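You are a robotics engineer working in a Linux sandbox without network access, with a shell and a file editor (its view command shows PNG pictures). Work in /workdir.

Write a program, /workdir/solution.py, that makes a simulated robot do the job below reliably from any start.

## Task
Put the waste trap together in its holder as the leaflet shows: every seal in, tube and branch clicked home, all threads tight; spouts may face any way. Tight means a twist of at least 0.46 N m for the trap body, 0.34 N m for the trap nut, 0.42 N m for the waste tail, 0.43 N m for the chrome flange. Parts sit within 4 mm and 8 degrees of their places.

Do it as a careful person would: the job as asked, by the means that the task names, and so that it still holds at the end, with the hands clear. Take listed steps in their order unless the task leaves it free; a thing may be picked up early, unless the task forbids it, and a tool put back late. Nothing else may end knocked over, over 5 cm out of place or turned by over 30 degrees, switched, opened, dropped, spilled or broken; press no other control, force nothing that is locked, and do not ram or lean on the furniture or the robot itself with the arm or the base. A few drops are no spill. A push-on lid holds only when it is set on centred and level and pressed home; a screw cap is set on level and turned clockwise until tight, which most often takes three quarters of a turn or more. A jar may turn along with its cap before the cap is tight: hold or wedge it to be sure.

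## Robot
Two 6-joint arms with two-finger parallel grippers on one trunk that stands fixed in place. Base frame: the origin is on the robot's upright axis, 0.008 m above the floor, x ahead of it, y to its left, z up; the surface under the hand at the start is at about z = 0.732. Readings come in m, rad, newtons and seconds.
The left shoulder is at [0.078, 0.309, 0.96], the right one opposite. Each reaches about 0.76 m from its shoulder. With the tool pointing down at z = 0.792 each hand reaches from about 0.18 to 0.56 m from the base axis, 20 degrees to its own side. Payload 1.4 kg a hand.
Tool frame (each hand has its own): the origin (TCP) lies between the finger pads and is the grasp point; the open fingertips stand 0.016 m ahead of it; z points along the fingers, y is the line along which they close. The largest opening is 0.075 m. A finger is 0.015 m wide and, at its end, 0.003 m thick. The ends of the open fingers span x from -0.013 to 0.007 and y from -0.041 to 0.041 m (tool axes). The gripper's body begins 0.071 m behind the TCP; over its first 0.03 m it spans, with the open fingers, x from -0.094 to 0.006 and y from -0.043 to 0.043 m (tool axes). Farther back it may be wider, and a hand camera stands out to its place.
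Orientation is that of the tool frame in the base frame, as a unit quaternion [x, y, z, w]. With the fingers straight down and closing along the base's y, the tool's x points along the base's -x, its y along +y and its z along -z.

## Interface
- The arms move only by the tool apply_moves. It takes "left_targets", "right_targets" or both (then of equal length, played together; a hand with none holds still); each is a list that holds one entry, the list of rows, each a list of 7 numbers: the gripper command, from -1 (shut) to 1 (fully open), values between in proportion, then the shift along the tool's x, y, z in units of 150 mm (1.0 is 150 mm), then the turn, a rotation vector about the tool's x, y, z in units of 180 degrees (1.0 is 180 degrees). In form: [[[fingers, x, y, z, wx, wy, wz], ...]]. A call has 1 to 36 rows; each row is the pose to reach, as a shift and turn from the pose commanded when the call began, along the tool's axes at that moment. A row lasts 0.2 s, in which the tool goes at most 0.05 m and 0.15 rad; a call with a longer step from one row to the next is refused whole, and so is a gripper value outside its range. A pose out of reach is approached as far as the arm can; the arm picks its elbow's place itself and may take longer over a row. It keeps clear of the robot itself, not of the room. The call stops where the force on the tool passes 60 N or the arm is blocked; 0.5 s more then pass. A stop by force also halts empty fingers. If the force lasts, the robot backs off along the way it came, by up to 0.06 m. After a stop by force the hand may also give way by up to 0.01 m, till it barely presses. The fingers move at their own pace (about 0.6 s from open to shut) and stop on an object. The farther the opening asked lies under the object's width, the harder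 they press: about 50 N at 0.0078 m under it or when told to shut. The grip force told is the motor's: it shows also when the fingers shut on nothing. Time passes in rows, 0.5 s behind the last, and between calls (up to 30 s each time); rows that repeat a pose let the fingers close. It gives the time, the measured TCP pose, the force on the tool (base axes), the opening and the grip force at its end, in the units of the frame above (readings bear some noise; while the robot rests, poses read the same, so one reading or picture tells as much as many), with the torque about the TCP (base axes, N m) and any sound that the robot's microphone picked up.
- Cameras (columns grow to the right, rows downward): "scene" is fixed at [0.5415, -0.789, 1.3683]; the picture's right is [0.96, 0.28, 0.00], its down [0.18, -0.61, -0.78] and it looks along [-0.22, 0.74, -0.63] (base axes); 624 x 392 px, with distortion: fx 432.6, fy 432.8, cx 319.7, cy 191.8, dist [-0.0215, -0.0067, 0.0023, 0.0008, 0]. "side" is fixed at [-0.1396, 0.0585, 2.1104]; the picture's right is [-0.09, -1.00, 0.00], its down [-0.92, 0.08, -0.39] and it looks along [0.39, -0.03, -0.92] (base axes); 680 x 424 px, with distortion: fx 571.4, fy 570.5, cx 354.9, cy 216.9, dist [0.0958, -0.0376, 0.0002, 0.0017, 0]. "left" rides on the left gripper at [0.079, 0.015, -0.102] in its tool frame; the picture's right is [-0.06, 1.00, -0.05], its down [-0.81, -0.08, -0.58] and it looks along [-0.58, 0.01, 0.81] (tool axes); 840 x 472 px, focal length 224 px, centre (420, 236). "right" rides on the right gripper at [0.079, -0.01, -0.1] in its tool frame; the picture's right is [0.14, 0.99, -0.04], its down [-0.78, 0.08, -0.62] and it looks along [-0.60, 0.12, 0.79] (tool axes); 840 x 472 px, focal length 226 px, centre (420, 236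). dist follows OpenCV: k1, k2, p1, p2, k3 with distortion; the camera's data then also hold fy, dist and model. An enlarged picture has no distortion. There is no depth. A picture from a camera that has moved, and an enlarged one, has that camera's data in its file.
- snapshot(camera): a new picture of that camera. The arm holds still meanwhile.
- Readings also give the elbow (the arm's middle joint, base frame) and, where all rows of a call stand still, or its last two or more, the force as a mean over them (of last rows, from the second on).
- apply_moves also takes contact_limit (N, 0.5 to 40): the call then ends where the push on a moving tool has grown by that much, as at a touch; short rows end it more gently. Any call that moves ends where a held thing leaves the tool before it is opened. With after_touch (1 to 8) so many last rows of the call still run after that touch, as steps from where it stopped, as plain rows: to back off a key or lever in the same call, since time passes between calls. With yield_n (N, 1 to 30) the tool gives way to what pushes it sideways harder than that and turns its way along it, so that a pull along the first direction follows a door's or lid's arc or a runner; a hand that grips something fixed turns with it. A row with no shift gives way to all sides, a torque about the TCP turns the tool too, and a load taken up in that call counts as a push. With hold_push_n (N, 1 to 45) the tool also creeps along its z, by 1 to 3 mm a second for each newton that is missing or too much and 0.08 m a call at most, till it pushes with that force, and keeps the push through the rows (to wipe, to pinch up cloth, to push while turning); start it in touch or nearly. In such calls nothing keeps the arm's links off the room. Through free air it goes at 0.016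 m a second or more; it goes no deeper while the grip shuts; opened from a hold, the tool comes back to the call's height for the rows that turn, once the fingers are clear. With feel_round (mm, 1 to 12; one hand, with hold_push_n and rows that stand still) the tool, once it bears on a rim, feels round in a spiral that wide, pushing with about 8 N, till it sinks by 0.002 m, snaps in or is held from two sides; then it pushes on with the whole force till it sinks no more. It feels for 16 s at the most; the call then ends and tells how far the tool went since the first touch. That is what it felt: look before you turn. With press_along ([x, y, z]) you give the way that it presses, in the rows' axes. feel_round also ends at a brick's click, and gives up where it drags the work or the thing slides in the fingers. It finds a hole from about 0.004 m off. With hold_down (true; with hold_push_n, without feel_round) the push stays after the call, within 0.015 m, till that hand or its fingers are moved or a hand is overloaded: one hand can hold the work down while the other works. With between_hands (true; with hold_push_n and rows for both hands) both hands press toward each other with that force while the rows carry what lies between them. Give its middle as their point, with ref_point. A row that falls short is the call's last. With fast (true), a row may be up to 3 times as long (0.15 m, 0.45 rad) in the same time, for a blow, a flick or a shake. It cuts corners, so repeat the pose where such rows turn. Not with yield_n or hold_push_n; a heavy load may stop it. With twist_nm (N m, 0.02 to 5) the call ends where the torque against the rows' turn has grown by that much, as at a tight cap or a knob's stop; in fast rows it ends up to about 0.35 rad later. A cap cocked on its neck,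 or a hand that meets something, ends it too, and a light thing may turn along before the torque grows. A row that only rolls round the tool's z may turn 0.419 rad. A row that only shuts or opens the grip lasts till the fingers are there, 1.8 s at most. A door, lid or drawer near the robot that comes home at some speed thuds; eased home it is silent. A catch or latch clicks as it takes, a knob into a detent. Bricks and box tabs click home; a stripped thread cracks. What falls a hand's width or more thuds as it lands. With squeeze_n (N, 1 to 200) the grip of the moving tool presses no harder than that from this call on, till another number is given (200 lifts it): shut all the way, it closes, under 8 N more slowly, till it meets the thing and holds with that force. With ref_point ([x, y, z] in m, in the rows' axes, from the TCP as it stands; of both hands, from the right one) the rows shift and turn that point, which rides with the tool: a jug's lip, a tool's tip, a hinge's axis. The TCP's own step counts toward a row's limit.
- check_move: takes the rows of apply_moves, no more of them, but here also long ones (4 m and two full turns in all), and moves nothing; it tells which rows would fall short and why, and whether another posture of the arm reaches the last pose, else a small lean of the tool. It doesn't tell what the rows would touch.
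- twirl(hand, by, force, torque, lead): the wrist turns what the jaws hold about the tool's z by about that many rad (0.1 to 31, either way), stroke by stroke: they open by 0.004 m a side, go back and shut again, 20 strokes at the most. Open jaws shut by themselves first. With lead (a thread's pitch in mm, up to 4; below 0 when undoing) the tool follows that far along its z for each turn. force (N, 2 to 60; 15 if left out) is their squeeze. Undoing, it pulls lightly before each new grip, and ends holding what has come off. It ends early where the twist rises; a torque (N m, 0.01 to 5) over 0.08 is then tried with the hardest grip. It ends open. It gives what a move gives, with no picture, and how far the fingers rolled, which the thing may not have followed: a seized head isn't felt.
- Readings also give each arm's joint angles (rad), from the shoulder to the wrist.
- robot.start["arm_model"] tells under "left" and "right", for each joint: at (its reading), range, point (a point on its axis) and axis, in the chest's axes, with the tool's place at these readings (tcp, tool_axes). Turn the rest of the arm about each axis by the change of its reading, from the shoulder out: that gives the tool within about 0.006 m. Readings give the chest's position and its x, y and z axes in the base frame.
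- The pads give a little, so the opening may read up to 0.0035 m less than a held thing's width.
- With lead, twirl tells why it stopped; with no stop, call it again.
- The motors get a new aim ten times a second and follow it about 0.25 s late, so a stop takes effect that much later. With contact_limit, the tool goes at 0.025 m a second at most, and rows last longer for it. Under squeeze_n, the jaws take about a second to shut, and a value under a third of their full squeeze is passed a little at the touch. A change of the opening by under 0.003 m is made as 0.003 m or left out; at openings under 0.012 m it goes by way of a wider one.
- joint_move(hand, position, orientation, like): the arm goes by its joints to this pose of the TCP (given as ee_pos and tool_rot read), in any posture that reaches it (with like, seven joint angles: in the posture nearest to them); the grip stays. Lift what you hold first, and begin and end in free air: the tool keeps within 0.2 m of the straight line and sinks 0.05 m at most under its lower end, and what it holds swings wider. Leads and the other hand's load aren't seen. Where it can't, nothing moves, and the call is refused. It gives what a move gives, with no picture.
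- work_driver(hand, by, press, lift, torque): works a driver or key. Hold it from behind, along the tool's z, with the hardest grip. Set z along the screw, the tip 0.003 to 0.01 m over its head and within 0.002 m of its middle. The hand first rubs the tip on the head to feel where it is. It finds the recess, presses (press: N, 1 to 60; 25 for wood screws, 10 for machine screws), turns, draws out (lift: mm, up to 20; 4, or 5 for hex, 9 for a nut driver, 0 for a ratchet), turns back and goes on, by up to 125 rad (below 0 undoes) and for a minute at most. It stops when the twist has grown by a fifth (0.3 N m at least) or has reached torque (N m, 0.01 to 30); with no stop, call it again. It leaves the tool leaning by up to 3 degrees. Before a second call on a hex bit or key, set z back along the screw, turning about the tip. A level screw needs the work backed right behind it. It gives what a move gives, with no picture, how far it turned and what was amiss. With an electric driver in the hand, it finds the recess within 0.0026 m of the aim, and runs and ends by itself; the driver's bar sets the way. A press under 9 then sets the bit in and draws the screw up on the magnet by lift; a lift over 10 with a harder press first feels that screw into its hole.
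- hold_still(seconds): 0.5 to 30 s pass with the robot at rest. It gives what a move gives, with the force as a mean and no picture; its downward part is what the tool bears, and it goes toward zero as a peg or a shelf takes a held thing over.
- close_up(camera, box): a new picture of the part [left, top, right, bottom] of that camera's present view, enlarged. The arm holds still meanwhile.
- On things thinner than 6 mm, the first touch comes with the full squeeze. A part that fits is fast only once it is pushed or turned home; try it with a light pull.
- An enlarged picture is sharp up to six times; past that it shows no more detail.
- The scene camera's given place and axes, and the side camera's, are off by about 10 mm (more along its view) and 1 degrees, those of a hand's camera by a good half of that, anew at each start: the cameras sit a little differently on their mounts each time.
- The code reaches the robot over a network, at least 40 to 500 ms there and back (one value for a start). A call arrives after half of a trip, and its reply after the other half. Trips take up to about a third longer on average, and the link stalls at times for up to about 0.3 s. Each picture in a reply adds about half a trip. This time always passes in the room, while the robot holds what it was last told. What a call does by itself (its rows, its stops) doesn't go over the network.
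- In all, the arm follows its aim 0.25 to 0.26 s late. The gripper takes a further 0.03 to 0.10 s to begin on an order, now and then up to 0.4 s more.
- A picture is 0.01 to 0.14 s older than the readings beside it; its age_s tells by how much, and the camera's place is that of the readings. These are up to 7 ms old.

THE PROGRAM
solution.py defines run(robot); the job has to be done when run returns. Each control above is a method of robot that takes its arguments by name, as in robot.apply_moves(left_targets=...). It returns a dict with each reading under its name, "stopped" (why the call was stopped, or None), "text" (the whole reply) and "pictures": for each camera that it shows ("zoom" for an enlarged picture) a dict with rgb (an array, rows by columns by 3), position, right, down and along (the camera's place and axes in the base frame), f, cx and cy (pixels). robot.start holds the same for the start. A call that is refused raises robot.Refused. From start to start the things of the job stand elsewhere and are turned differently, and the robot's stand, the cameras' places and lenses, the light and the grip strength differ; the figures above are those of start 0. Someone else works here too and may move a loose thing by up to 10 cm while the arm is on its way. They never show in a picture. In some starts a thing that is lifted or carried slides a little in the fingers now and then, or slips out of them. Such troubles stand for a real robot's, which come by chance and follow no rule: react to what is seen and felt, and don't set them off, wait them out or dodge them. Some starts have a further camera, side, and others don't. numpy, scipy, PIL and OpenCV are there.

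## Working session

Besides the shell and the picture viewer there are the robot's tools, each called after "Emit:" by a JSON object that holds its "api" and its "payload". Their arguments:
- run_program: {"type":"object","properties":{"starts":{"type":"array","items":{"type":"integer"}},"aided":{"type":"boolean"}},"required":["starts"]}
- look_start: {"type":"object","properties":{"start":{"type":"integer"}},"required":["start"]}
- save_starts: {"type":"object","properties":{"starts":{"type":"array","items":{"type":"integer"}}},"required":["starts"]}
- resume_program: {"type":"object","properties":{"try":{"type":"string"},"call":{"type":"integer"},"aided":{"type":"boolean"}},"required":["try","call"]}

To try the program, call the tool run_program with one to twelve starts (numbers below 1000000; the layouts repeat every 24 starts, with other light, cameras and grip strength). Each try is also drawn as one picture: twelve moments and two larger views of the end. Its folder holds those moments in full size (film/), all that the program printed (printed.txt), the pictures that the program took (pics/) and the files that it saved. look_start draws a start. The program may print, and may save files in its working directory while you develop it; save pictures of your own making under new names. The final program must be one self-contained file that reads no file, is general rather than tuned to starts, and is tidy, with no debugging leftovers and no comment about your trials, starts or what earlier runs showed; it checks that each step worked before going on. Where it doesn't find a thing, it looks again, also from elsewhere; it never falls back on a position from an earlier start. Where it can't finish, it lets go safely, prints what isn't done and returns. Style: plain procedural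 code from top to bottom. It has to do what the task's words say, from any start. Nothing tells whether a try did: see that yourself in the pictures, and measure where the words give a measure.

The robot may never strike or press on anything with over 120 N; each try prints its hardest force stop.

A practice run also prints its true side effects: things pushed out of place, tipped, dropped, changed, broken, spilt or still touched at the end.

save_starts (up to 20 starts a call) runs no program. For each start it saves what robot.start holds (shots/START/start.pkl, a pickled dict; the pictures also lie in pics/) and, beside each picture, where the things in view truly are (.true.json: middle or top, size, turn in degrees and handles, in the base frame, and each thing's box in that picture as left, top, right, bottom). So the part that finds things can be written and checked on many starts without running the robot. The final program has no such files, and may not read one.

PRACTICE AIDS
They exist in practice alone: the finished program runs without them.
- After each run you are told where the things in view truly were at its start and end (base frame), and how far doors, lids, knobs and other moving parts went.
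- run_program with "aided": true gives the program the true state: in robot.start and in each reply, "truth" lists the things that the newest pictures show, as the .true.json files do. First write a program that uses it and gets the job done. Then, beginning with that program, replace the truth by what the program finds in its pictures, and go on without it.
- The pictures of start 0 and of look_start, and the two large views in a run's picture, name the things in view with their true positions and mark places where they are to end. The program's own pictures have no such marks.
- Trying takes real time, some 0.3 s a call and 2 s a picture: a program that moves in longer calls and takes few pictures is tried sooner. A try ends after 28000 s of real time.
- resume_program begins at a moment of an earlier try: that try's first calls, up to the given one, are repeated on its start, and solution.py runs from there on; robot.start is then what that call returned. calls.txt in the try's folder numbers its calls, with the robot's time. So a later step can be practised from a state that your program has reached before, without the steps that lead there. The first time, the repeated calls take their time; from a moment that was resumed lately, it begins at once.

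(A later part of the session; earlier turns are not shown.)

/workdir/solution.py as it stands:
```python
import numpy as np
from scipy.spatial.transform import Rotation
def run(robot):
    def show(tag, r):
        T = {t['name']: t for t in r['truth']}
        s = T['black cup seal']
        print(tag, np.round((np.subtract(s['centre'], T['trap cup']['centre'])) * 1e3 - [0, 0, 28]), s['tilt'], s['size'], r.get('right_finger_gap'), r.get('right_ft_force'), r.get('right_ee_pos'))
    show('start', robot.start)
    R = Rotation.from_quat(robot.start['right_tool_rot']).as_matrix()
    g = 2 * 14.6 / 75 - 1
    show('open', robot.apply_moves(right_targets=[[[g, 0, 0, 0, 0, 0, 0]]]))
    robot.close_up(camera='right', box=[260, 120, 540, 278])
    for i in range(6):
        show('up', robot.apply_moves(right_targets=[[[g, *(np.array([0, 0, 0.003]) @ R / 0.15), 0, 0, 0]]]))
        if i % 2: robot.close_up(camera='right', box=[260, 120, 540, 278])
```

```bash
cd /workdir && cat src/j_work.py
```

```text
# ---------------------------------------------------------------- picking up and putting down

def nearby(part):
    return [other for name, other in world["parts"].items()
            if name != part["name"] and np.linalg.norm(other["foot"] - part["foot"]) < 0.13]


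def held_part(hand):
    position, axes = true_pose(hand)
    return moved(world[hand]["load"], position, turn_vector(axes), np.zeros(3))


def as_load(hand, part):
    position, axes = true_pose(hand)
    return moved(part, -position, turn_vector(axes.T), position)


def grips(hand, name):
    """Whether the fingers stand as far apart as the part is wide."""
    width = GRIPS[name][1]
    return max(width - 5 * MM, 1 * MM) < reading(hand, "finger_gap") < width + 2.5 * MM


def check_hold(hand):
    load = world[hand]["load"]
    if load and world[hand]["gap"] == 0 and not grips(hand, load["name"]):
        if world["reply"]["stopped"] or reading(hand, "finger_gap") < 1.2 * MM:
            world["missing"].add(load["name"])
            let_go(hand, held_part(hand))
            raise RuntimeError(f"the {load['name']} slipped out of the fingers")


def shown_in(view, points, others):
    """Which points are in the picture and hidden neither by the hand nor by the other parts."""
    sight = points + np.arange(1, 90, 1.5)[:, None, None] * MM * unit(view["place"] - points)
    shown = in_picture(view, points) & ~behind_hand(view, points)
    for other in others:
        shown &= ~inside_part(other, sight).any(0)
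    return shown


def colour_share(part, view, others=()):
    """The share of a part, as far as it is not hidden, that shows its colour in a view."""
    points = points_within(part)
    points = points[shown_in(view, points, others)]
    return float(np.mean(colour_match(part["name"], [view], points) > 0.03)) if len(points) > 8 else 0.0


def ring_outline(part, view, others):
    """Points on a ring's outline in a view, and their directions; the edges' normals point away from the ring."""
    corners, (first, second) = section(part["name"]), across_axes(part["axis"])
    angles = np.arange(60)[:, None] * np.pi / 30
    out = np.cos(angles) * first + np.sin(angles) * second
    points, directions = part["foot"] + corners[:, :1, None] * out + corners[:, 1:, None] * part["axis"], np.cross(part["axis"], out)
    across = (project(view, points) * edge_normals(view, points.mean(0), directions)).sum(-1)
    points = np.r_[points[across.argmax(0), range(60)], points[across.argmin(0), range(60)]]
    shown = shown_in(view, points, [part, *others])
    return points[shown], np.r_[directions, -directions][shown]


def colour_steps(view, pixels, normals, reach):
    """For each point, how many pixels along its normal the ring's colour ends, and how clearly."""
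    width = 8
    steps = np.arange(-np.ceil(2 * reach) - width, np.ceil(2 * reach) + width) / 2 + 0.25
    match = cv2.remap(view["match"], np.float32(pixels[:, None] + steps[:, None] * normals[:, None]), None, cv2.INTER_LINEAR)
    means = np.lib.stride_tricks.sliding_window_view(match, width, axis=1).mean(-1)
    clear, places = np.maximum(means[:, :-width] - means[:, width:], 0), steps[width - 1:-width] + 0.25
    best = (clear * np.exp(-0.4 * (places / reach) ** 2)).argmax(1)
    return places[best], clear[range(len(best)), best] ** 2


def locate_ring(guesses, view, others):
    """Fit a ring to the outline of its colour, starting from each guess. Returns the best fit and the share of its outline found."""
    colours, found = cv2.GaussianBlur(view["rgb"], (0, 0), 0.8), []
    odds = (likeness(guesses[0]["name"], colours) / (likeness("paper", colours) + likeness("board", colours) + 0.11)) ** 2
    view["match"] = odds / (odds + 1)
    for part in guesses:
        for reaches in ((4, 2.5), (2.5, 1.5), (1, 0.6)):
            outline = ring_outline(part, view, others)
            part = moved(part, *fit_edges([(view, *outline)], middle_of(part), 4 * MM, 10 * DEG, reaches, colour_steps)[:2])
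        (part,), edges = refine([part], [view], others, 1 * MM, 2 * DEG, reaches=(0.7, 0.5, 0.4))
        share = fit_edges([(view, *ring_outline(part, view, others))], middle_of(part), 1e-6, 1e-6, [0.7], colour_steps)[2]
        share *= len(outline[0]) / (len(outline[0]) + 15)
        found.append((share * (edges + 0.2), part, share))
    return max(found, key=lambda result: result[0])[1:]


def scattered(part, shift=3 * MM):
    """A part as it is, and a little shifted and tilted in many ways."""
    return [part] + [moved(part, shift * way, 8 * DEG * tilt) for way, tilt in np.random.default_rng(0).normal(size=(15, 2, 3))]


def see_part(hand, name):
    """Measure a loose part from near by; false if it is not where it was."""
    part, others = world["parts"][name], nearby(world["parts"][name])
    view, share = look(hand, box_around(part, 0.016)), 0.0
    if not (name in RINGS and over_trap(part)):
        (part,), share = measure([part], view, others, 0.014, 0.014, 4 * DEG)
        (part,), share = refine([part], [view], others, tilt_spread=4 * DEG)
    if name in RINGS and share < 0.55:
        part, share = max((part, share), locate_ring(part, view, others), key=lambda result: result[1])
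    if share < 0.3 or (share < 0.65 and colour_share(part, view, others) < 0.5):
        return False
    world["parts"][name] = part
    return True


def step_at_top(tube, view):
    """From 0 to 1, how far the shade turns back between the tube's end face and its flank, as at a step but not at a chamfer."""
    top, axis = tube["foot"] + height_of("dip tube") * tube["axis"], tube["axis"]
    sideways = unit(np.cross(axis, view["place"] - top))
    angles = np.arange(-66, 66, 1)[:, None, None] * DEG
    radii, depths = (np.interp(np.arange(33), [0, 8, 24, 32], knots)[:, None] * MM for knots in ([14, 15.1, 16, 16], [0, 0, 1.2, 3.5]))
    points = top + radii * (np.cos(angles) * np.cross(sideways, axis) + np.sin(angles) * sideways) - depths * axis
    shades = cv2.remap(np.float32(view["rgb"]).mean(-1), np.float32(project(view, points)), None, cv2.INTER_LINEAR)
    shades = shades.reshape(11, 12, 33).mean(1)
    contrast = shades[:, -1:] - shades[:, :1] + 1e-6
    profile = np.clip((shades - shades[:, :1]) / contrast, 0, 1)
    return ((np.maximum.accumulate(profile, 1) - profile) * np.abs(contrast)).max(1).sum() / (np.abs(contrast).sum() + 50)


def see_load(hand, view, others=()):
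    """Measure where the held part sits in the fingers."""
    held = held_part(hand)
    if held["name"] in RINGS:
        held, share = locate_ring(scattered(held), view, others)
    else:
        (slid,), slid_share = measure([held], view, others, tilt_spread=4 * DEG)
        (held,), share = refine([held], [view], others, tilt_spread=4 * DEG)
        held, share = (slid, slid_share) if slid_share > share + 0.05 else (held, share)
    if share > 0.25:
        world[hand]["load"] = as_load(hand, held)


def tips_under(load):
    """How far the fingertips reach below a held part's foot."""
    return ((load["foot"] - FINGER_OUTLINE[3:5]) @ load["axis"]).max()


def pick(hand, load):
    """Take a loose part into the given hold, and lift it unless it is already started on the trap."""
    name = load["name"]
    take_turn(hand)
    for looked in range(4):
        cost, pose, spin = best_grasp(hand, load, world["parts"][name])
        if cost == np.inf:
            raise RuntimeError(f"the {name} cannot be gripped as planned")
        hover = joints_holding(hand, load, pose["foot"] + hover_height(pose) * UP, spin, pose["axis"])
        if looked == 3 or (looked and is_at(hand, hover, 16, 16) and np.abs(hover - true_joints(hand))[4:].max() < 18 * DEG):
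            break
        travel(hand, hover, opening_for(name), rest=1)
        if not see_part(hand, name):
            world["missing"].add(name)
            raise RuntimeError(f"the {name} is not where it was")
    off_bar = name in RINGS and (pose["foot"][2] < board_height() + BAR_HEIGHT / 2 or over_trap(pose))
    lowest = max(tips_under(load) - 0.5 * MM, 0) * off_bar
    path = [joints_holding(hand, load, pose["foot"] + (lowest + height) * UP, spin, pose["axis"])
            for height in (hover_height(pose) - 0.015, 0.008, 0.004, 0.002, 0)]
    go(hand, path[:-1], speed=0.4)
    settle(hand, path[-1], 1.8, 0.8 if name in RUBBER else 1.5, 6)
    if is_at(hand, path[-1], 4, 2 if name in RINGS else 4):
        command(hand, [], grip=0)
    if world[hand]["gap"] or not grips(hand, name):
        rise(hand, 0.03, grip=opening_for(name))
        raise RuntimeError(f"the grasp missed the {name}")
    axes = true_pose(hand)[1]
    world[hand]["load"] = dict(load, spout=world["parts"].pop(name)["spout"] @ axes,
                               foot=load["foot"] + (miss(hand, path[-1]) - lowest * UP) @ axes * [1, 0, 1])
    if not is_started(pose):
        go(hand, [path[1], hover], speed=0.5)
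        see_load(hand, look(hand, box_around(held_part(hand), 0.012)))


def let_go(hand, part):
    world[hand]["load"], world["parts"][part["name"]] = None, part
    rise(hand, hover_height(part), grip=opening_for(part["name"]))


def free_spots(hand, name):
    """Places on the board with room for a part, the handiest first."""
    board = world["board"]
    spots = board["centre"] + np.reshape(np.mgrid[-0.13:0.11:0.02, -0.32:0.33:0.02, 0:1].T, (-1, 3)) @ board["axes"].T
    room = room_distance(spots + 0.01 * UP, [name]) - (SPOUTS[name][2] if name in SPOUTS else radius_of(name))
    worth = np.minimum(room, 0.035)
    for user in (hand, nearest_hand(world["parts"]["trap cup"]["foot"])):
        worth -= 0.8 * (np.linalg.norm((spots - shoulder(user))[:, :2], axis=1) - 0.45) ** 2
    chosen = []
    for index in np.argsort(-worth):
        if room[index] > 0.008 and all(np.linalg.norm(spots[index] - spot) > 0.035 for spot in chosen):
            chosen.append(spots[index])
    return chosen[:10]


def best_place(hand, load, lying=False):
    """Cost, pose and spin of the best way to put a held part on the board."""
    name, options = load["name"], [(np.inf, None, 0.0)]
    for rank, spot in enumerate(free_spots(hand, name)):
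        out = unit((spot - shoulder(hand)) * [1, 1, 0])
        for axis in (out, -out) if lying else (UP,):
            pose = solid(name, spot + lying * (radius_of(name) * UP - height_of(name) / 2 * axis), axis)
            cost, spin = best_spin(hand, load, pose["foot"], 0.03, axis, carried=True)
            options.append((cost + 0.05 * rank, pose, spin))
    return min(options, key=lambda option: option[0])


def put_down(hand):
    """Stand the held part on a free spot of the board, or lay it there."""
    load = world[hand]["load"]
    cost, pose, spin = best_place(hand, load)
    if cost == np.inf:
        cost, pose, spin = best_place(hand, load, lying=True)
    if cost == np.inf:
        raise RuntimeError(f"there is no place to put the {load['name']} down")

    def at(height):
        return joints_holding(hand, world[hand]["load"], pose["foot"] + height * MM * UP, spin, pose["axis"])

    travel(hand, at(30))
    see_load(hand, look(hand, box_around(held_part(hand), 0.012)))
    for height in range(8, -21, -4):
        go(hand, [at(height + 3), at(height + 1), at(height)], speed=0.3)
        if (held_part(hand)["foot"] - pose["foot"])[2] > (height + 4) * MM and reading(hand, "ft_force")[2] > 1:
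            break
    go(hand, [true_joints(hand)])
    part = held_part(hand)
    let_go(hand, dict(pose, foot=part["foot"], spout=part["spout"]))


def plan_relay(part):
    """The cheapest way to bring a part to a handier place, standing if that can be: cost, hand and hold."""
    options = [(np.inf, None, None)]
    for hand in HANDS:
        for load in ways_to_hold(part["name"], LEANS):
            cost = best_grasp(hand, load, part)[0] + 2 * max(abs(load["lean"]) / DEG - 45, 0) / 45
            if cost < min(options, key=lambda option: option[0])[0]:
                placing = best_place(hand, load)[0]
                options.append((cost + (placing if placing < np.inf else 10 + best_place(hand, load, lying=True)[0]), hand, load))
    return min(options, key=lambda option: option[0])


def fetch(name):
    """Take a part into a hold in which it can be fitted, if need be by way of a handier place. Returns the hand."""
    for _ in range(4):
        cost, hand, load = plan_fitting(world["parts"][name])
        direct = cost < 4.5 or is_started(world["parts"][name])
        if not direct:
            relay = plan_relay(world["parts"][name])
            direct = cost < relay[0] + 2
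            cost, hand, load = (cost, hand, load) if direct else relay
        if cost == np.inf:
            raise RuntimeError(f"the {name} is out of reach")
        pick(hand, load)
        if direct and not (name in RUBBER and tips_under(world[hand]["load"]) > 5 * MM):
            return hand
        put_down(hand)
    raise RuntimeError(f"the {name} did not come into a useful hold")
```

```bash
cd /workdir && cat src/k_fit.py src/z_main.py
```

```text
# ---------------------------------------------------------------- the growing trap

def stack():
    return [world["parts"][name] for name in world["fitted"]]


def stack_axis():
    return world["parts"]["trap cup"]["axis"]


def rim_for(name):
    """The middle of the rim over or into which a part goes."""
    base = world["parts"][SEATS[name][0]]
    return base["foot"] + height_of(base["name"]) * base["axis"]


def seated(name, short=0.0):
    """A part as it stands when it is home, or short of that."""
    return solid(name, rim_for(name) + (short - SEATS[name][1] * MM) * stack_axis(), stack_axis())


def upper_stack():
    top = max(box_around(part, 0)[:, 2].max() for part in stack())
    return [part for part in stack() if middle_of(part)[2] > top - 0.085]


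def see_stack(view, others=()):
    """Measure where the trap stands for the hand that looks, and how it leans in its holder."""
    upper = upper_stack()
    top, pivot = upper[-1], middle_of(upper[-1])
    righted = [moved(part, 0, 0.5 * np.cross(stack_axis(), UP), pivot) for part in upper]
    found, share = measure(righted, view, others, 12 * MM, 10 * MM, 1 * DEG)
    if share > 0.25:
        for part in stack():
            world["parts"][part["name"]] = moved(part, middle_of(found[-1]) - pivot, np.cross(top["axis"], found[-1]["axis"]), pivot)


def look_at_joint(hand, part):
    return look(hand, np.r_[box_around(part, 0.01), box_around(solid("trap cup", rim_for(part["name"]) - 0.055 * UP), 0.01)])


def off_rim(part):
    """How many millimetres a part's mouth is beside the trap's axis, and how many over its rim."""
    offset = (part["foot"] + MOUTHS.get(part["name"], 0) * part["axis"] - rim_for(part["name"])) / MM
    return np.linalg.norm(np.cross(offset, stack_axis())), offset @ stack_axis()


def askew(part):
    return np.arccos(np.clip(part["axis"] @ stack_axis(), -1, 1))


def is_started(part):
    """Whether a rigid part is past its rim."""
    aside, height = off_rim(part)
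    return part["name"] not in RUBBER and aside < 8 and height < -3.5 and askew(part) < 10 * DEG


def see_joint(hand):
    """Measure the held part and the trap in one picture."""
    view = look_at_joint(hand, held_part(hand))
    see_load(hand, view, upper_stack())
    see_stack(view, [held_part(hand)])


def facing_spin(hand):
    """The spin at which the tool points at the trap the way the arm does."""
    return np.arctan2(*(world["parts"]["trap cup"]["foot"] - shoulder(hand))[1::-1])


def spin_of(hand):
    closing = true_pose(hand)[1][:, 1]
    return facing_spin(hand) + (np.arctan2(-closing[0], closing[1]) - facing_spin(hand) + np.pi) % (2 * np.pi) - np.pi


def spin_range(hand, load):
    """The spins between which a hand can turn a part on its seat."""
    spins = facing_spin(hand) + np.arange(-90, 91, 5) * DEG
    q = joints_holding(hand, load, seated(load["name"], 3 * MM)["foot"], spins)
    free = (joint_room(q) > 0.16) & (q[:, 2] > 0.75) & (clearance(hand, q, FULL_GAP, None, [load["name"], *world["fitted"]]) > 6 * MM)
    runs, count = ndimage.label(free)
    spins = spins[runs == 1 + np.bincount(runs)[1:].argmax()] if count else spins[18:19]
    return spins[0], spins[-1]


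def fitting_spin(hand, load):
    """Cost and spin of the best way to hold a part from over the trap down to its seat."""
    name, turns = load["name"], np.arange(-60, 61, 6) * DEG
    feet = np.linspace(seated(name)["foot"], rim_for(name) + 0.04 * UP, 3)[:, None]
    q = joints_holding(hand, load, feet, facing_spin(hand) + turns)
    cost = strain(hand, q, opening_for(name), None, (name, *world["fitted"])).max(0) + 4 * turns ** 2
    return cost.min(), facing_spin(hand) + turns[cost.argmin()]


def plan_fitting(part):
    """The best way to carry a part from where it stands onto the trap: cost beyond that of the best hold, hand and hold."""
    name, options, least = part["name"], [(np.inf, None, None)], 100.0
    for hand in HANDS:
        for load in ways_to_hold(name, LEANS[(LEANS >= 0) & (LEANS <= 60)]) if part["axis"][2] > 0.7 else []:
            cost = fitting_spin(hand, load)[0] + (load["lean"] / (30 * DEG) - 0.5) ** 2
            if name in TIGHT and cost < np.inf:
                cost += (50 * DEG / (np.ptp(spin_range(hand, load)) + 0.01)) ** 2
            least = min(least, cost)
            options.append((cost + best_grasp(hand, load, part)[0] if cost < np.inf else cost, hand, load))
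    cost, hand, load = min(options, key=lambda option: option[0])
    return cost - least, hand, load


def over_rim(hand, spin, low, offset, height, tilt=0.0):
    """Joint angles that hold the load's mouth over the rim, tilted down to the side low and shifted that way, in mm."""
    load = world[hand]["load"]
    axis = unit(stack_axis() + np.tan(tilt) * low)
    mouth = rim_for(load["name"]) + MM * (offset * low + height * stack_axis())
    return joints_holding(hand, load, mouth - MOUTHS.get(load["name"], 0) * axis, spin, axis)


def line_up(hand, goal, sideways=1.5, upward=3.0):
    """Bring the load to a goal over the trap, looking until the picture agrees."""
    for _ in range(3):
        settle(hand, goal(), 0.8 * sideways, 0.8 * upward)
        see_joint(hand)
        if is_at(hand, goal(), sideways, upward):
            break


# ---------------------------------------------------------------- setting a part on

def press_down(hand, depth, hardest):
    """Lower the load to a depth (mm) under the rim, twisting a little and pressing harder while it sticks."""
    spin, height, push = spin_of(hand), off_rim(held_part(hand))[1], 0.0
    for step in range(20):
        if height < 1.5 - depth or push > hardest or clicked():
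            break
        aim = max(height - 7, -depth - 1)
        go(hand, [over_rim(hand, spin + 3 * DEG * (-1) ** step, UP, 0, (height + aim) / 2), over_rim(hand, spin, UP, 0, aim)], push)
        height = off_rim(held_part(hand))[1]
        log('    press aim %.1f at %.1f aside %.1f push %.1f' % (aim, height, off_rim(held_part(hand))[0], push), r1(reading(hand, 'ft_force')), rel(world[hand]['load']['name']))
        push = max(0.0, push + 0.27 * (height - aim))
    if push > 2:
        go(hand, [over_rim(hand, spin, UP, 0, height)] * 2, [push / 2, 0])


def set_on(hand):
    """Start the held part on its rim: tilted, with one edge first, then drawn home and righted.

    A seal that still hangs on the rim is first pressed over it with the level part.
    """
    name = world[hand]["load"]["name"]
    spin = fitting_spin(hand, world[hand]["load"])[1]
    side, skirt = -1 if name in GOES_INSIDE else 1, MOUTHS.get(name, 0) / MM
    on_seal = world["fitted"][-1] in RUBBER and name not in GOES_INSIDE

    def at(offset, height, tilt=1.0):
        return over_rim(hand, spin, -heading(spin), side * offset, height, tilt * min(3.7 / BORES[name], 13 * DEG))

    travel(hand, at(0, 30, 0) if on_seal else at(3.5, 28 + skirt), rest=1)
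    see_joint(hand)
    if skirt:
        go(hand, [at(3.5, height + skirt) for height in (18, 13, 11, 10)], speed=0.5)
        line_up(hand, lambda: at(3.5, 10 + skirt), 2.5, 5)
    for attempt in range(6):
        if on_seal and attempt == 0:
            go(hand, [at(0, height, 0) for height in (18, 13, 11, 10)], speed=0.5)
            line_up(hand, lambda: at(0, 10, 0), 1.2)
            settle(hand, at(0, 4, 0), 1.0, 2.5, 2)
        else:
            go(hand, [at(3.5, height) for height in (16, 11, 9, 8)], speed=0.5)
            line_up(hand, lambda: at(3.5, 8))
            settle(hand, at(3.5, -0.5), 1.5, 1.3)
            pull = 3 + attempt / 2
            go(hand, [at(1.5, -1.5), at(-1, -2), at(-pull, -2.5), at(-pull, -2.5)])
            go(hand, [at(-pull, -4 - step / 2, 1 - step / 7) for step in range(8)] + [at(-1, -8, 0), at(0, -9, 0)])
        press_down(hand, 6, 8 if on_seal else 3)
        see_load(hand, look_at_joint(hand, held_part(hand)), upper_stack())
        log('#%d started?' % DBG['n'], attempt, r1(off_rim(held_part(hand))), 'askew %.0f' % (askew(held_part(hand)) / DEG), rel(name), rel(world['fitted'][-1]))
        if is_started(held_part(hand)):
            return
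        go(hand, [at(0, 4, 0), at(0, 16, 0)], speed=0.5)
    rise(hand, 0.02 + skirt * MM)
    raise RuntimeError(f"the {name} would not start on the {SEATS[name][0]}")


def hook_seal(hand):
    """Hook the far side of a seal that is held by its wall over the rim, and draw it on."""
    load = world[hand]["load"]
    name, spin = load["name"], fitting_spin(hand, load)[1]
    low, drop = load["side"] * heading(spin + np.pi / 2), max(6.5, tips_under(load) / MM + 4.5)

    def at(offset, far_side):
        return over_rim(hand, spin, low, offset, far_side + drop / 2, drop / (2 * BORES[name]))

    travel(hand, at(1.5, 24), rest=1)
    see_joint(hand)
    for _ in range(4):
        go(hand, [at(1.5, height) for height in (12, 8, 6, 5)], speed=0.5)
        line_up(hand, lambda: at(1.5, 3), 1.0, 2.0)
        line_up(hand, lambda: at(1.5, -2), 1.0, 1.3)
        lowest = max(tips_under(world[hand]["load"]) / MM, -1) - drop
        go(hand, [at(-0.8, -2.5), at(-0.8, -2.5), at(-0.8, lowest)])
        see_joint(hand)
        aside, height = off_rim(held_part(hand))
        if aside < 1.5 and height < 1.5:
            break


def locate_on_trap(name, view):
    """The likeliest pose of a part between its rim and its seat, and a score for it."""
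    guesses = [seated(name, short) for short in np.arange(0, SEATS[name][1] + 4, 6) * MM]
    if name in RINGS:
        for tilt, aside, depth in ((15 * DEG, 0.1, 5), (35 * DEG, 0.3, 7), (83 * DEG, 0.85, 17)):
            hanging = seated(name, (SEATS[name][1] - depth) * MM)
            guesses += [moved(hanging, aside * radius_of(name) * low, tilt * np.cross(UP, low)) for low in heading(np.arange(12) * 30 * DEG)]
        return locate_ring(guesses, view, upper_stack())
    found = [measure([guess], view, upper_stack(), 5 * MM, 3 * MM, 3 * DEG) for guess in guesses]
    return max(((part, share * colour_share(part, view, upper_stack())) for (part,), share in found), key=lambda result: result[1])


def see_on_trap(hand, name):
    """Look for a part on the trap; false if it is not there."""
    view = look_at_joint(hand, seated(name, SEATS[name][1] * MM))
    see_stack(view, [] if name in RINGS else [seated(name)])
    part, score = locate_on_trap(name, view)
    log('#%d on trap' % DBG['n'], name, r1(off_rim(part)), round(askew(part) / DEG), round(float(score), 2), rel(name))
    world["parts"][name] = part if score > 0.25 else seated(name)
    (world["missing"].discard if score > 0.25 else world["missing"].add)(name)
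    return score > 0.25


def sits_well(part):
    """Whether a part is in its place; a ring or the collar need only be on its neck, for the next part takes it along."""
    name, (aside, height) = part["name"], off_rim(part)
    if name in RUBBER:
        return aside < (2.2 if height > -5 else 5) and height < 2 and askew(part) < 16 * DEG
    if name in (*RINGS, "overflow collar"):
        return aside < 5 and height < -5
    return np.linalg.norm(middle_of(part) - middle_of(seated(name))) < 4 * MM and askew(part) < 7 * DEG


# ---------------------------------------------------------------- clicks and threads

def click_home(hand):
    """Press on the held part, harder and harder and in the end with some twisting, until it clicks."""
    spin, height, push = spin_of(hand), off_rim(held_part(hand))[1], 0
    while not clicked() and push < 28:
        twists = np.array([5, -5, 0]) * DEG * (push > 12)
        go(hand, over_rim(hand, spin + twists, UP, 0, height), push + np.array([2, 4, 4]))
        push += 4
        log('    click push', push, r1(reading(hand, 'ft_force')), rel(world[hand]['load']['name']))
    go(hand, [over_rim(hand, spin, UP, 0, height)] * 4, push * np.array([0.7, 0.4, 0.15, 0]))
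    if not clicked():
        raise RuntimeError(f"the {world[hand]['load']['name']} did not click")


def twist_on(hand, centre):
    """The torque with which the hand twists something clockwise about an upright axis."""
    return float((reading(hand, "ft_torque") + np.cross(true_pose(hand)[0] - centre, reading(hand, "ft_force")))[2])


def screw_home(hand):
    """Turn the held part clockwise, stroke by stroke, until it is tight. Returns how far it was turned."""
    name = world[hand]["load"]["name"]
    hold = as_held(name, world[hand]["load"]["lean"])
    first, last = spin_range(hand, hold)
    wanted, turned = TIGHT[name] + 0.35, 0.0

    def arc(end, step):
        spins = np.linspace(spin_of(hand), end, 2 + int(abs(end - spin_of(hand)) / (step * DEG)))[1:]
        return joints_holding(hand, world[hand]["load"], seated(name, THREAD_LENGTH * max(1 - turned / THREAD_TURN, 0))["foot"], spins)

    def regrip(end):
        world[hand]["load"] = hold
        path = arc(end, 7)
        go(hand, path, grip=opening_for(name))
        settle(hand, path[-1], 2.5, 2.5, 2)

    while turned < 2.5 * THREAD_TURN:
        start, path = spin_of(hand), arc(first, 7 if turned + spin_of(hand) - first < 0.75 * THREAD_TURN else 4.5)
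        push = 4 if turned < 1.2 * THREAD_TURN else 9
        stopped = go(hand, [*path, path[-1]], [push] * len(path) + [0], grip=0, twist_nm=0.3)
        turned += max(start - spin_of(hand), 20 * DEG)
        log('  stroke %d..%d turned %d twist %.2f' % (start / DEG, spin_of(hand) / DEG, turned / DEG, twist_on(hand, rim_for(name))), r1(reading(hand, 'ft_force')), r1(reading(hand, 'finger_gap'), 1e3), 'STOP' if stopped else '', rel(name), yaws())
        if stopped or twist_on(hand, rim_for(name)) > 0.4:
            regrip(min(last, (first + last) / 2 + 20 * DEG))
            command(hand, [], grip=0)
            start, twist = spin_of(hand), 0.0
            for _ in range(12):
                go(hand, arc(spin_of(hand) - 3.5 * DEG, 2), 4, twist)
                twist = max(twist_on(hand, rim_for(name)), 0)
                log('    proof %.1f %.2f' % (spin_of(hand) / DEG, twist), r1(reading(hand, 'ft_force')), rel(name), yaws())
                if twist > wanted or spin_of(hand) < first:
                    break
            go(hand, [*arc(spin_of(hand), 2)] * 2, [2, 0], [twist / 2, 0])
            turned += max(start - spin_of(hand), 0)
            if twist > wanted:
                return turned
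        regrip(last)
    command(hand, [], grip=0)
    raise RuntimeError(f"the {name} does not get tight")


# ---------------------------------------------------------------- the job

def attach(hand):
    """Fit the held part to the trap, let go of it and check that it sits in its place."""
    name, world["heard"] = world[hand]["load"]["name"], ""
    if name in RUBBER:
        hook_seal(hand)
    else:
        if not is_started(held_part(hand)):
            set_on(hand)
        short = THREAD_LENGTH if name in TIGHT else max(tips_under(world[hand]["load"]) + 1.5 * MM, 0)
        press_down(hand, SEATS[name][1] - (MOUTHS.get(name, 0) + short) / MM, 10)
        world["parts"].update({below: seated(below) for below in world["fitted"][1:]})
    if name in CLICKS:
        click_home(hand)
    felt_home = name in CLICKS or (name in TIGHT and screw_home(hand) > 0.8 * THREAD_TURN)
    let_go(hand, seated(name))
    if not felt_home and not (see_on_trap(hand, name) and sits_well(world["parts"][name])):
        raise RuntimeError(f"the {name} does not sit in its place")


def free_hands():
    """Let go safely of whatever is held."""
    for hand in (hand for hand in HANDS if world[hand]["load"]):
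        if is_started(held_part(hand)):
            let_go(hand, held_part(hand))
        else:
            put_down(hand)


def fit(name):
    """Find, fetch and attach a part, trying again after a mishap."""
    patience = world["reply"]["time_s"] + 600
    for _ in range(8):
        try:
            free_hands()
            if name in world["missing"] or name not in world["parts"]:
                search(name)
            if name in (*TIGHT, *CLICKS) or not sits_well(world["parts"][name]):
                attach(fetch(name))
            if name not in RUBBER:
                world["parts"][name] = seated(name)
            world["fitted"].append(name)
            return
        except (RuntimeError, world["robot"].Refused) as trouble:
            print(f"Mishap: {trouble}.")
        if world["reply"]["time_s"] > patience:
            break
    raise RuntimeError(f"the {name} could not be fitted")


def run(robot):
    wake(robot)
    try:
        survey()
        for name in SEATS:
            fit(name)
        print("The trap is put together.")
    except (RuntimeError, robot.Refused) as trouble:
        print(f"Stopped: {trouble}. Not done: {', '.join(name for name in SEATS if name not in world['fitted'])}.")
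    if "parts" in world:
        free_hands()
        for hand in HANDS:
            park(hand)
```

```bash
cd /workdir && cat dev/dbg.py dev/e12.py dev/mk.sh dev/ed.py dev/lg.sh
```

```text
import pickle, time, os
np.set_printoptions(precision=4, suppress=True, linewidth=170)
DBG = dict(n=0, truth={}, log=None, img=0)
def log(*a):
    if DBG['log'] is None: DBG['log'] = open('log.txt', 'w')
    print(*a, file=DBG['log'], flush=True)
def truth_of(reply): return {t['name']: t for t in reply.get('truth', [])}
def r1(v, k=1, d=1): return np.round(np.asarray(v) * k, d).tolist()
def rep(hand, tag=''):
    r = world['reply']; q = read_joints(hand); p = true_pose(hand)[0]
    if 'trap cup' in world.get('parts', {}): p = p - world['parts']['trap cup']['foot']
    log('#%d' % DBG['n'], tag, hand[0], 'p', r1(p, 1e3), 'a-q', r1(world[hand]['aim'] - q, 1 / DEG), 'F', r[hand + '_ft_force'], 'Tz', r[hand + '_ft_torque'][2], 'g', r1(r[hand + '_finger_gap'], 1e3), r[hand + '_gripper_force'], r.get('sound') or r.get('sounds') or '', (r['stopped'] or '')[:90])
def slim(): return {k: v for k, v in world.items() if k not in ('robot', 'reply', 'filled', 'within')}
def pack(v, q=None):
    v = {k: x for k, x in v.items() if k not in ('tensor', 'maps', 'cache')}
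    v['rgb'] = cv2.imencode('.png', v['rgb'])[1] if q is None else cv2.imencode('.jpg', v['rgb'], [cv2.IMWRITE_JPEG_QUALITY, q, cv2.IMWRITE_JPEG_SAMPLING_FACTOR, cv2.IMWRITE_JPEG_SAMPLING_FACTOR_444])[1]
    return v
def checkpoint(tag):
    pickle.dump((DBG['n'], slim()), open('ck%d.pkl' % DBG['n'], 'wb')); log('CHECKPOINT', DBG['n'], tag)
def restore(robot, path):
    DBG['n'], w = pickle.load(open(path, 'rb')); world.clear(); world.update(w); world.update(robot=robot, reply=robot.start); world.setdefault('missing', set())
_call = call
def call(control, **a):
    DBG['calls'] = DBG.get('calls', 0) + 1; assert DBG['calls'] < DBG.get('max', 400)
    r = _call(control, **a); DBG['n'] += 1; DBG['truth'].update(truth_of(r))
    for l in r.get('text', '').split('\n'):
        if control not in ('close_up', 'snapshot') and l and not l.startswith(('left', 'right', 'chest', 'time_s', 'stops so far')): log('#%d TEXT' % DBG['n'], l[:DBG.get('w', 90)])
    return r
_measure = measure
def measure(parts, view, others=(), *a, **k):
    out, share = _measure(parts, view, others, *a, **k); os.makedirs('m', exist_ok=True); DBG['img'] += 1
    pickle.dump(dict(view=pack(view, 93), before=parts, after=out, others=others, share=share, truth=dict(DBG['truth']), args=(a, k)), open('m/%03d_%d.pkl' % (DBG['n'], DBG['img']), 'wb'))
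    if DBG.get('verbose', 1): log('  measure', DBG['n'], parts[-1]['name'], 'moved', r1(middle_of(out[-1]) - middle_of(parts[-1]), 1e3), 'tilt', r1(out[-1]['axis'][:2], 1 / DEG), 'share %.2f' % share)
    return out, share
def rel(name):
    T = DBG['truth']
    if name not in T or name not in SEATS or 'trap cup' not in T or SEATS[name][0] not in T: return ''
    base = SEATS[name][0]
    return 'T %s t%s ct%s' % (r1(tpos(name)[0] - tpos(base)[0] - height_of(base) / MM * UP, 1, 0), T[name]['tilt'], T[base]['tilt'])
_settle = settle
def settle(hand, q, *a, **k):
    n = DBG['n']; F = turn(-q[0] * UP); e0 = miss(hand, q); r = _settle(hand, q, *a, **k); log('  settle', DBG['n'] - n, r1(F @ e0, -1e3), r1(F @ miss(hand, q), -1e3)); return r
def sounds():
    return [l[:120] for l in world['reply']['text'].split('\n') if not l.startswith(('left', 'right', 'chest', 'time_s', 'stopped'))] or ''
def dbg_look(hand, name, tag):
    rep(hand, tag); part = held_part(hand) if world[hand]['load'] else seated(name); measure([part], look_at_joint(hand, part), upper_stack(), 2 * MM, 2 * MM); log('   ', rel(name), 'cup tilt', DBG['truth']['trap cup']['tilt'])
_see_joint = see_joint
def see_joint(hand):
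    _see_joint(hand); n = world[hand]['load']['name']; h = held_part(hand); o = h['foot'] + MOUTHS.get(n, 0) * h['axis'] - rim_for(n)
    log('#%d joint' % DBG['n'], r1(o, 1e3), round(askew(h) / DEG), 'F', r1(reading(hand, 'ft_force'), 1, 0), 'ax', r1(stack_axis()[:2], 1 / DEG), rel(n))
_locate_ring = locate_ring
def locate_ring(part, view, others, *a, **k):
    out, share = _locate_ring(part, view, others, *a, **k); os.makedirs('m', exist_ok=True); DBG['img'] += 1
    pickle.dump(dict(view=pack(view, 93), before=[part], after=[out], others=others, share=share, truth=dict(DBG['truth']), ring=rim_for(part['name'])), open('m/%03d_%d.pkl' % (DBG['n'], DBG['img']), 'wb'))
    return out, share
def yaws(): return 'yaws %s' % [DBG['truth'].get(n, {}).get('yaw') for n in ('trap cup', 'hose branch') if n in world['fitted']]
_pick = pick
def pick(hand, load):
    log('#%d PICK' % DBG['n'], load['name'], hand, 'lean %d' % round(load['lean'] / DEG), load['side'], 't %d' % world['reply']['time_s']); _pick(hand, load); l = world[hand]['load']
    log('#%d picked' % DBG['n'], 'gap', r1(reading(hand, 'finger_gap'), 1e3), 'off', r1(middle_of(l) - middle_of(load), 1e3), r1(l['axis'] - load['axis'], 1 / DEG))
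def tpos(name):
    T = DBG['truth']; t = T[name]; c = np.array(t['centre'], float)
    if name in SPOUTS: c = c - heading(t['yaw'] * DEG) * (t['size'][0] - t['size'][1]) / 2
    return (c - height_of(name) / 2 * UP - T['trap cup']['centre'] + 0.026 * UP) / MM, t['tilt']
_print = print
def print(*a, **k):
    if 'file' in k: _print(*a, **k)
    else: log('#%d ERR' % DBG['n'], *a)
_fit = fit
def fit(name):
    try: _fit(name)
    finally: log('RESULT', name, rel(name), 'seat', SEATS[name][1], 't %d' % world['reply']['time_s'], time.strftime('%H:%M:%S'))
    checkpoint(name)
def dbg_joint(hand):
    keep = dict(world['parts']), world[hand]['load']; log('   (dbg)'); see_joint(hand); world['parts'], world[hand]['load'] = keep
def dbg_views(views):
    pickle.dump(([pack(v, 93) for v in views], slim(), dict(DBG['truth'])), open('views%d.pkl' % DBG['n'], 'wb'))
def begin(robot):
    s = int(os.getcwd().split('start')[-1]); wake(robot); DBG['truth'].update(truth_of(robot.start)); f = '/workdir/dev/sv/%d.pkl' % s
    if os.path.exists(f):
        w = pickle.load(open(f, 'rb'))[1]; world.update({k: w[k] for k in ('board', 'parts', 'bars')})
        for h in HANDS: world[h]['fit'] = w[h]['fit']; go(h, [park_joints(h)], gap=.05)
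    else:
        survey(); pickle.dump((0, slim()), open('sv.pkl', 'wb'))
    log('BEGIN', time.strftime('%H:%M:%S')); return s
if 'run' in globals():
    _run = run
    def run(robot):
        import traceback
        try: _run(robot)
        except Exception: log('CRASH', traceback.format_exc()); _print('CRASH')
        log('FINAL', {n.split()[0 if n in RINGS else -1]: rel(n) for n in SEATS if n in world['fitted']})
_survey = survey
def survey():
    s = int(os.getcwd().split('start')[-1]); f = '/workdir/dev/sv/%d.pkl' % s
    DBG.update(max=1300, verbose=0, w=200); DBG['truth'].update(truth_of(world['reply']))
    if os.path.exists(f):
        w = pickle.load(open(f, 'rb'))[1]; world.update({k: w[k] for k in ('board', 'parts', 'bars')})
        for h in HANDS: world[h]['fit'] = w[h]['fit']; go(h, [park_joints(h)], gap=.05)
    else:
        views = _survey(); pickle.dump((0, slim()), open('sv.pkl', 'wb')); dbg_views(views)
        T = DBG['truth']; log('SURVEY', {n: (round(float(np.linalg.norm((middle_of(p) - T[n]['centre'])[:2])) * 1e3), round(float(p['score']), 2)) for n, p in world['parts'].items() if n in T}, 'lacking', [n for n in SECTIONS if n not in world['parts']])
    log('BEGIN', time.strftime('%H:%M:%S')); checkpoint('survey')
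#!/bin/sh
# usage: mk.sh dev/eN.py  -> solution.py = src + debug hooks + experiment
cd /workdir; cat src/[a-z]_*.py dev/dbg.py "$@" > solution.py; python3 -m py_compile solution.py
def sub(path, old, new, count=1):
    path = path if '/' in path else '/workdir/src/' + path + '.py'
    s=open(path).read(); assert old in s, (path, old); open(path,'w').write(s.replace(old,new,count))
def between(path, a, b, new):
    path = path if '/' in path else '/workdir/src/' + path + '.py'
    s=open(path).read(); i=s.index(a); j=s.index(b,i) if b else len(s); open(path,'w').write(s[:i]+new+s[j:])
#!/bin/sh
# lg.sh run [pattern]
grep -v -e '  settle' -e '(dbg)' -e CHECK -e '^$' -e '^\[.stops' /workdir/runs/$1/log.txt | sed -e 's/\.0\b//g' -e 's/, / /g' -e 's/cup tilt/ct/' -e "s/\['stops so far: [0-9]*'\]//" -e 's/ a-q \[[^]]*\]//' | grep -E "${2:-.}" | cut -c1-${3:-130}
```

```bash
cd /workdir && cat src/g_find.py
```

```text
# ---------------------------------------------------------------- finding the board and the parts

CELL = 1.5 * MM
WORK_AREA = np.array([[0.14, -0.58], [0.84, 0.62]])


def cell_places(area, z=0.0):
    x, y = (np.arange(low, high, CELL, dtype=np.float32) for low, high in area.T)
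    return np.stack(np.broadcast_arrays(x[:, None], y, np.float32(z)), -1)


def from_above(view, picture, area, z):
    """A picture laid onto the level plane at height z, as cells of the area (rows along x)."""
    steps = np.array([[0, CELL, 0], [CELL, 0, 0], [*area[0], z] - view["place"]]) @ view["axes"]
    lens = np.array([[view["f"], 0, view["centre"][0]], [0, view["f"], view["centre"][1]], [0, 0, 1]])
    size = [len(np.arange(low, high, CELL)) for low, high in area.T[::-1]]
    return cv2.warpPerspective(picture, lens @ steps.T, size, flags=cv2.INTER_LINEAR | cv2.WARP_INVERSE_MAP,
                               borderMode=cv2.BORDER_REPLICATE)


def view_weights(views, area, z):
    """How much each view counts for each cell: near and steep views count most."""
    weights = []
    for view in views:
        sight = cell_places(area, z) - np.float32(view["place"])
        distance = np.linalg.norm(sight, axis=-1)
        shown = from_above(view, np.pad(clear_of_hand(view)[4:-4, 4:-4], 4), area, z) * (sight @ view["axes"][:, 2] > 0)
        weights.append(shown * (sight[..., 2] / distance) ** 2 * np.minimum(0.25 / distance, 1))
    return np.float32(weights / (np.sum(weights, axis=0) + 0.05))


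def greenness(view):
    red, green, blue = np.moveaxis(cv2.GaussianBlur(np.float32(view["rgb"]), (0, 0), 0.7), -1, 0)
    return np.clip((np.log((green + 10) / (red + 10)) - 0.24) / 0.12, 0, 1) * (green > 0.85 * blue)


def green_share(views, area, z):
    """For each cell at height z, the share of the views that see the green board behind it."""
    return sum(weight * from_above(view, greenness(view), area, z) for view, weight in zip(views, view_weights(views, area, z)))


def level_edges(views, weights, area, z):
    """The edges on which the views agree at height z, as cosine and sine of their doubled direction."""
    total = 0
    for view, weight in zip(views, weights):
        flat = cv2.GaussianBlur(np.float32(from_above(view, view["rgb"], area, z)), (0, 0), 0.6)
        dx, dy = cv2.Scharr(flat, -1, 0, 1), cv2.Scharr(flat, -1, 1, 0)
        xx, xy, yy = (np.einsum("ijk,ijk->ij", a, b) for a, b in ((dx, dx), (dx, dy), (dy, dy)))
        total = total + np.stack([xx - yy, 2 * xy]) * (weight / (xx + yy + (32 * 14) ** 2))
    return total


def open_rims(name, flipped):
    """Radius, height and visible share of the rims that a standing part shows from above."""
    corners = section(name)
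    ways = heading(np.arange(12) * np.pi / 6) * 0.6 + UP * (-0.8 if flipped else 0.8)
    sight = (corners @ [[1, 0, 0], [0, 0, 1]])[:, None] + np.arange(0.5, 60)[:, None, None, None] * MM * ways
    shares = 1 - inside_part(solid(name, np.zeros(3)), sight).any(0).mean(1)
    return [(radius, height_of(name) - height if flipped else height, share)
            for (radius, height), share in zip(corners, shares) if radius > 5 * MM and share > 0.3]


def standing_scores(views, area, feet, flipped=False):
    """For each (name, height of its lower end), a map of how well its rims fit the edges about each cell."""
    weights, levels = view_weights(views, area, feet[0][1] + 0.03), {}
    x, y = np.mgrid[-22:23, -22:23] * CELL
    for name, foot in feet:
        total, mass = 0, 0
        for radius, height, share in open_rims(name, flipped):
            level = round((foot + height) / (3 * MM))
            if level not in levels:
                levels[level] = level_edges(views, weights, area, level * 3 * MM)
            band = share * np.clip(1 - np.abs(np.hypot(x, y) - radius) / CELL, 0, 1)
            total += sum(cv2.filter2D(edges, -1, band * wave(2 * np.arctan2(y, x))) for edges, wave in zip(levels[level], (np.cos, np.sin)))
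            mass += share * band.sum()
        yield total / np.float32(mass)


def peaks(score, area, count):
    """The places and values of a map's highest local maxima."""
    rows, columns = np.nonzero((score == cv2.dilate(score, np.ones((15, 15)))) & (score > 0))
    best = np.argsort(-score[rows, columns])[:count]
    return [(area[0] + CELL * np.array([rows[i], columns[i]]), score[rows[i], columns[i]]) for i in best]


def board_outline(views, z):
    green = cv2.morphologyEx(np.uint8(green_share(views, WORK_AREA, z) > 0.35), cv2.MORPH_OPEN, np.ones((7, 7)))
    outline = max(cv2.findContours(green, cv2.RETR_EXTERNAL, cv2.CHAIN_APPROX_SIMPLE)[0], key=cv2.contourArea)
    return WORK_AREA[0] + CELL * cv2.boxPoints(cv2.minAreaRect(outline))[:, ::-1]


def find_board(views):
    """The board's middle, axes and height; the height is the one at which the seals on their bars are sharpest."""
    heights = np.arange(0.723, 0.785, 3 * MM)
    corners = board_outline(views, heights.mean())
    area = np.array([corners.min(0) - 0.05, corners.max(0) + 0.05])
    scores = [score.max() for score in standing_scores(views, area, [(name, z + BAR_HEIGHT) for z in heights for name in RINGS])]
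    z = heights[ndimage.gaussian_filter1d(np.reshape(scores, (len(heights), -1)).sum(1), 1).argmax()]
    corners = board_outline(views, z)
    along = unit(np.r_[max(np.diff(corners, axis=0), key=np.linalg.norm), 0])
    along *= np.sign(along[1])
    world["board"] = dict(centre=np.r_[corners.mean(0), z], axes=np.transpose([np.cross(along, UP), along, UP]), area=area)


def best_views(views, part, count):
    """The views that show a part from nearest by and most steeply."""
    def worth(view):
        sight, box = view["place"] - middle_of(part), box_around(part, 0)
        return np.mean(in_picture(view, box) & ~behind_hand(view, box)) ** 3 * sight[2] / (sight @ sight)

    return [view for view in sorted(views, key=worth, reverse=True)[:count] if worth(view) > 0.1]


def sample(view, picture, points, *more):
    pixels = np.clip(np.round(project(view, points)), 0, np.array(view["rgb"].shape[1::-1]) - 1).astype(int)
    return picture[(pixels[..., 1], pixels[..., 0], *more)]


def tint(colours):
    """Red against green, blue against green, and brightness, all as logarithms."""
    red, green, blue = np.moveaxis(np.log(np.float32(colours) + 10), -1, 0)
    return np.stack([np.clip(red - green, -1.0, 1.3), np.maximum(blue - green, -1.2), green], -1)


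def likeness(name, colours):
    """From 0 to 1, how much the colours look like the part."""
    mean, spread = np.float32(TINTS.get(name, WHITE))
    return np.exp(-0.5 * (((tint(colours) - mean) / spread) ** 2).sum(-1))


def colour_match(name, views, points):
    return np.mean([likeness(name, sample(view, view["rgb"], points)) for view in views], axis=0)


def points_within(part):
    cache = world.setdefault("within", {})
    if part["name"] not in cache:
        points = np.random.default_rng(0).uniform([-0.03, -0.03, 0], [0.03, 0.03, 0.07], (30000, 3))
        cache[part["name"]] = points[inside_part(solid(part["name"], np.zeros(3)), points)][:120]
    return part["foot"] + cache[part["name"]] @ [*across_axes(part["axis"]), part["axis"]]


def edge_match(part, views, shifts):
    """For each shift of a part, how well its edges cover those in the views."""
    total = np.zeros(len(shifts))
    for view in views:
        if "maps" not in view:
            view["maps"] = np.stack([np.int8(127 * one) for one in edge_maps(view, 1.0)], -1)
        points, directions = visible_edges(part, view, spacing=3 * MM)
        if len(points):
            total += sample(view, view["maps"], points + shifts[:, None], direction_bins(view, points, directions)).mean(1) / 127
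    return total / len(views)


def judge(part, views, step=CELL):
    """Shift a guess to where it fits best, and score it by its rims, its other edges and its colour."""
    steps = step * np.arange(-3, 4)
    shifts = np.stack(np.meshgrid(steps, steps, [-2 * MM, 0, 2 * MM]), -1).reshape(-1, 3)
    edges = edge_match(part, views, shifts)
    part = moved(part, shifts[edges.argmax()])
    colour = colour_match(part["name"], views, points_within(part)).mean()
    return dict(part, score=(part.get("rims", 3 * edges.max()) + 3 * edges.max()) * colour)


def board_height():
    return world["board"]["centre"][2]


def beyond_board(points):
    """How far points lie outside the board's outline; negative inside."""
    offset = (points - world["board"]["centre"]) @ world["board"]["axes"]
    return (np.abs(offset[..., :2]) - BOARD_HALF).max(-1)


def standing_guesses(feet, views, area, flipped=False):
    guesses = []
    for (name, z), scores in zip(feet, standing_scores(views, area, feet, flipped)):
        ranked = []
        for place, rims in peaks(scores, area, 40):
            guess = dict(solid(name, [*place, z + flipped * height_of(name)], -UP if flipped else UP), rims=rims)
            near = best_views(views, guess, 6)
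            if near and beyond_board(guess["foot"]) < 0.04:
                ranked.append((rims * colour_match(name, near, points_within(guess)).mean(), guess, near))
        guesses += [judge(guess, near) for _, guess, near in sorted(ranked, key=lambda entry: -entry[0])[:6]]
    return guesses


def lying_guesses(name, views, area, known):
    """Guesses for a part that lies on its side, where its colour shows and no known part is."""
    cells = cell_places(area, board_height() + radius_of(name))
    match = sum(weight * colour_match(name, [view], cells) for view, weight in zip(views, view_weights(views, area, cells[0, 0, 2])))
    match *= beyond_board(cells) < 0.03
    for shape in (shape for part in known for shape in cylinders_of(part)):
        match *= cylinder_distance(cells, *shape) > 3 * MM
    guesses = []
    for place, _ in peaks(cv2.GaussianBlur(np.float32(match), (0, 0), 8), area, 5):
        middle = np.r_[place, cells[0, 0, 2]]
        angles = np.arange(0, 180 if name == "dip tube" else 360, 12) * DEG
        tries = [solid(name, middle - axis * height_of(name) / 2, axis) for axis in heading(angles)]
        near = best_views(views, tries[0], 5)
        if near:
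            best = max((judge(guess, near, 2 * CELL) for guess in tries), key=lambda guess: guess["score"])
            tries = [moved(best, along * best["axis"], UP * angle * DEG) for angle in (-8, -4, 0, 4, 8) for along in (-0.008, 0, 0.008)]
            guesses.append(max((judge(guess, near) for guess in tries), key=lambda guess: guess["score"]))
    return guesses


def share_out(guesses, known):
    """Choose among the guesses so that each part has its own place and the scores add up highest."""
    def same_place(one, other):
        return np.linalg.norm((middle_of(one) - middle_of(other))[:2]) < 0.033

    sites, names = [], sorted({guess["name"] for guess in guesses})
    for guess in sorted(guesses, key=lambda guess: -guess["score"]):
        if not any(same_place(guess, part) for part in known):
            site = next((site for site in sites if same_place(guess, next(iter(site.values())))), None)
            if site is None:
                sites.append(site := {})
            site.setdefault(guess["name"], guess)
    scores = np.reshape([site[name]["score"] if name in site else 0 for site in sites for name in names], (len(sites), len(names)))
    return [sites[i][names[j]] for i, j in zip(*linear_sum_assignment(-scores)) if scores[i, j] > 0.08]


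def with_spout(part, views):
    """Add the direction of a part's spout: the one in which all views show its colour."""
    views, (first, second) = best_views(views, part, 6), across_axes(part["axis"])
    if part["name"] not in SPOUTS or not views:
        return part
    height, radius, reach = SPOUTS[part["name"]]
    angles = np.arange(0, 360, 5)[:, None] * DEG
    ways = np.cos(angles) * first + np.sin(angles) * second
    points = np.array([part["foot"] + far * ways + (height + up * radius) * part["axis"] + aside * radius * np.cross(part["axis"], ways)
                       for far in np.linspace(0.032, reach - 0.002, 5) for aside, up in ((0, 0), (-0.7, 0), (0.7, 0), (0, 0.7), (0, -0.7))])
    match = np.sort([colour_match(part["name"], [view], points) for view in views], axis=0)[:4].mean((0, 1))
    return dict(part, spout=ways[ndimage.gaussian_filter1d(match, 1, mode="wrap").argmax()])


def find_parts(views):
    area = world["board"]["area"]
    feet = [(name, board_height() + BAR_HEIGHT * (name in RINGS)) for name in SECTIONS if name != "dip tube"]
    parts = [with_spout(part, views) for part in share_out(standing_guesses(feet, views, area), [])]
    parts += share_out(lying_guesses("dip tube", views, area, parts), parts)
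    world["parts"] = {part["name"]: part for part in parts}
    world["bars"] = [part for part in parts if part["name"] in RINGS]
```

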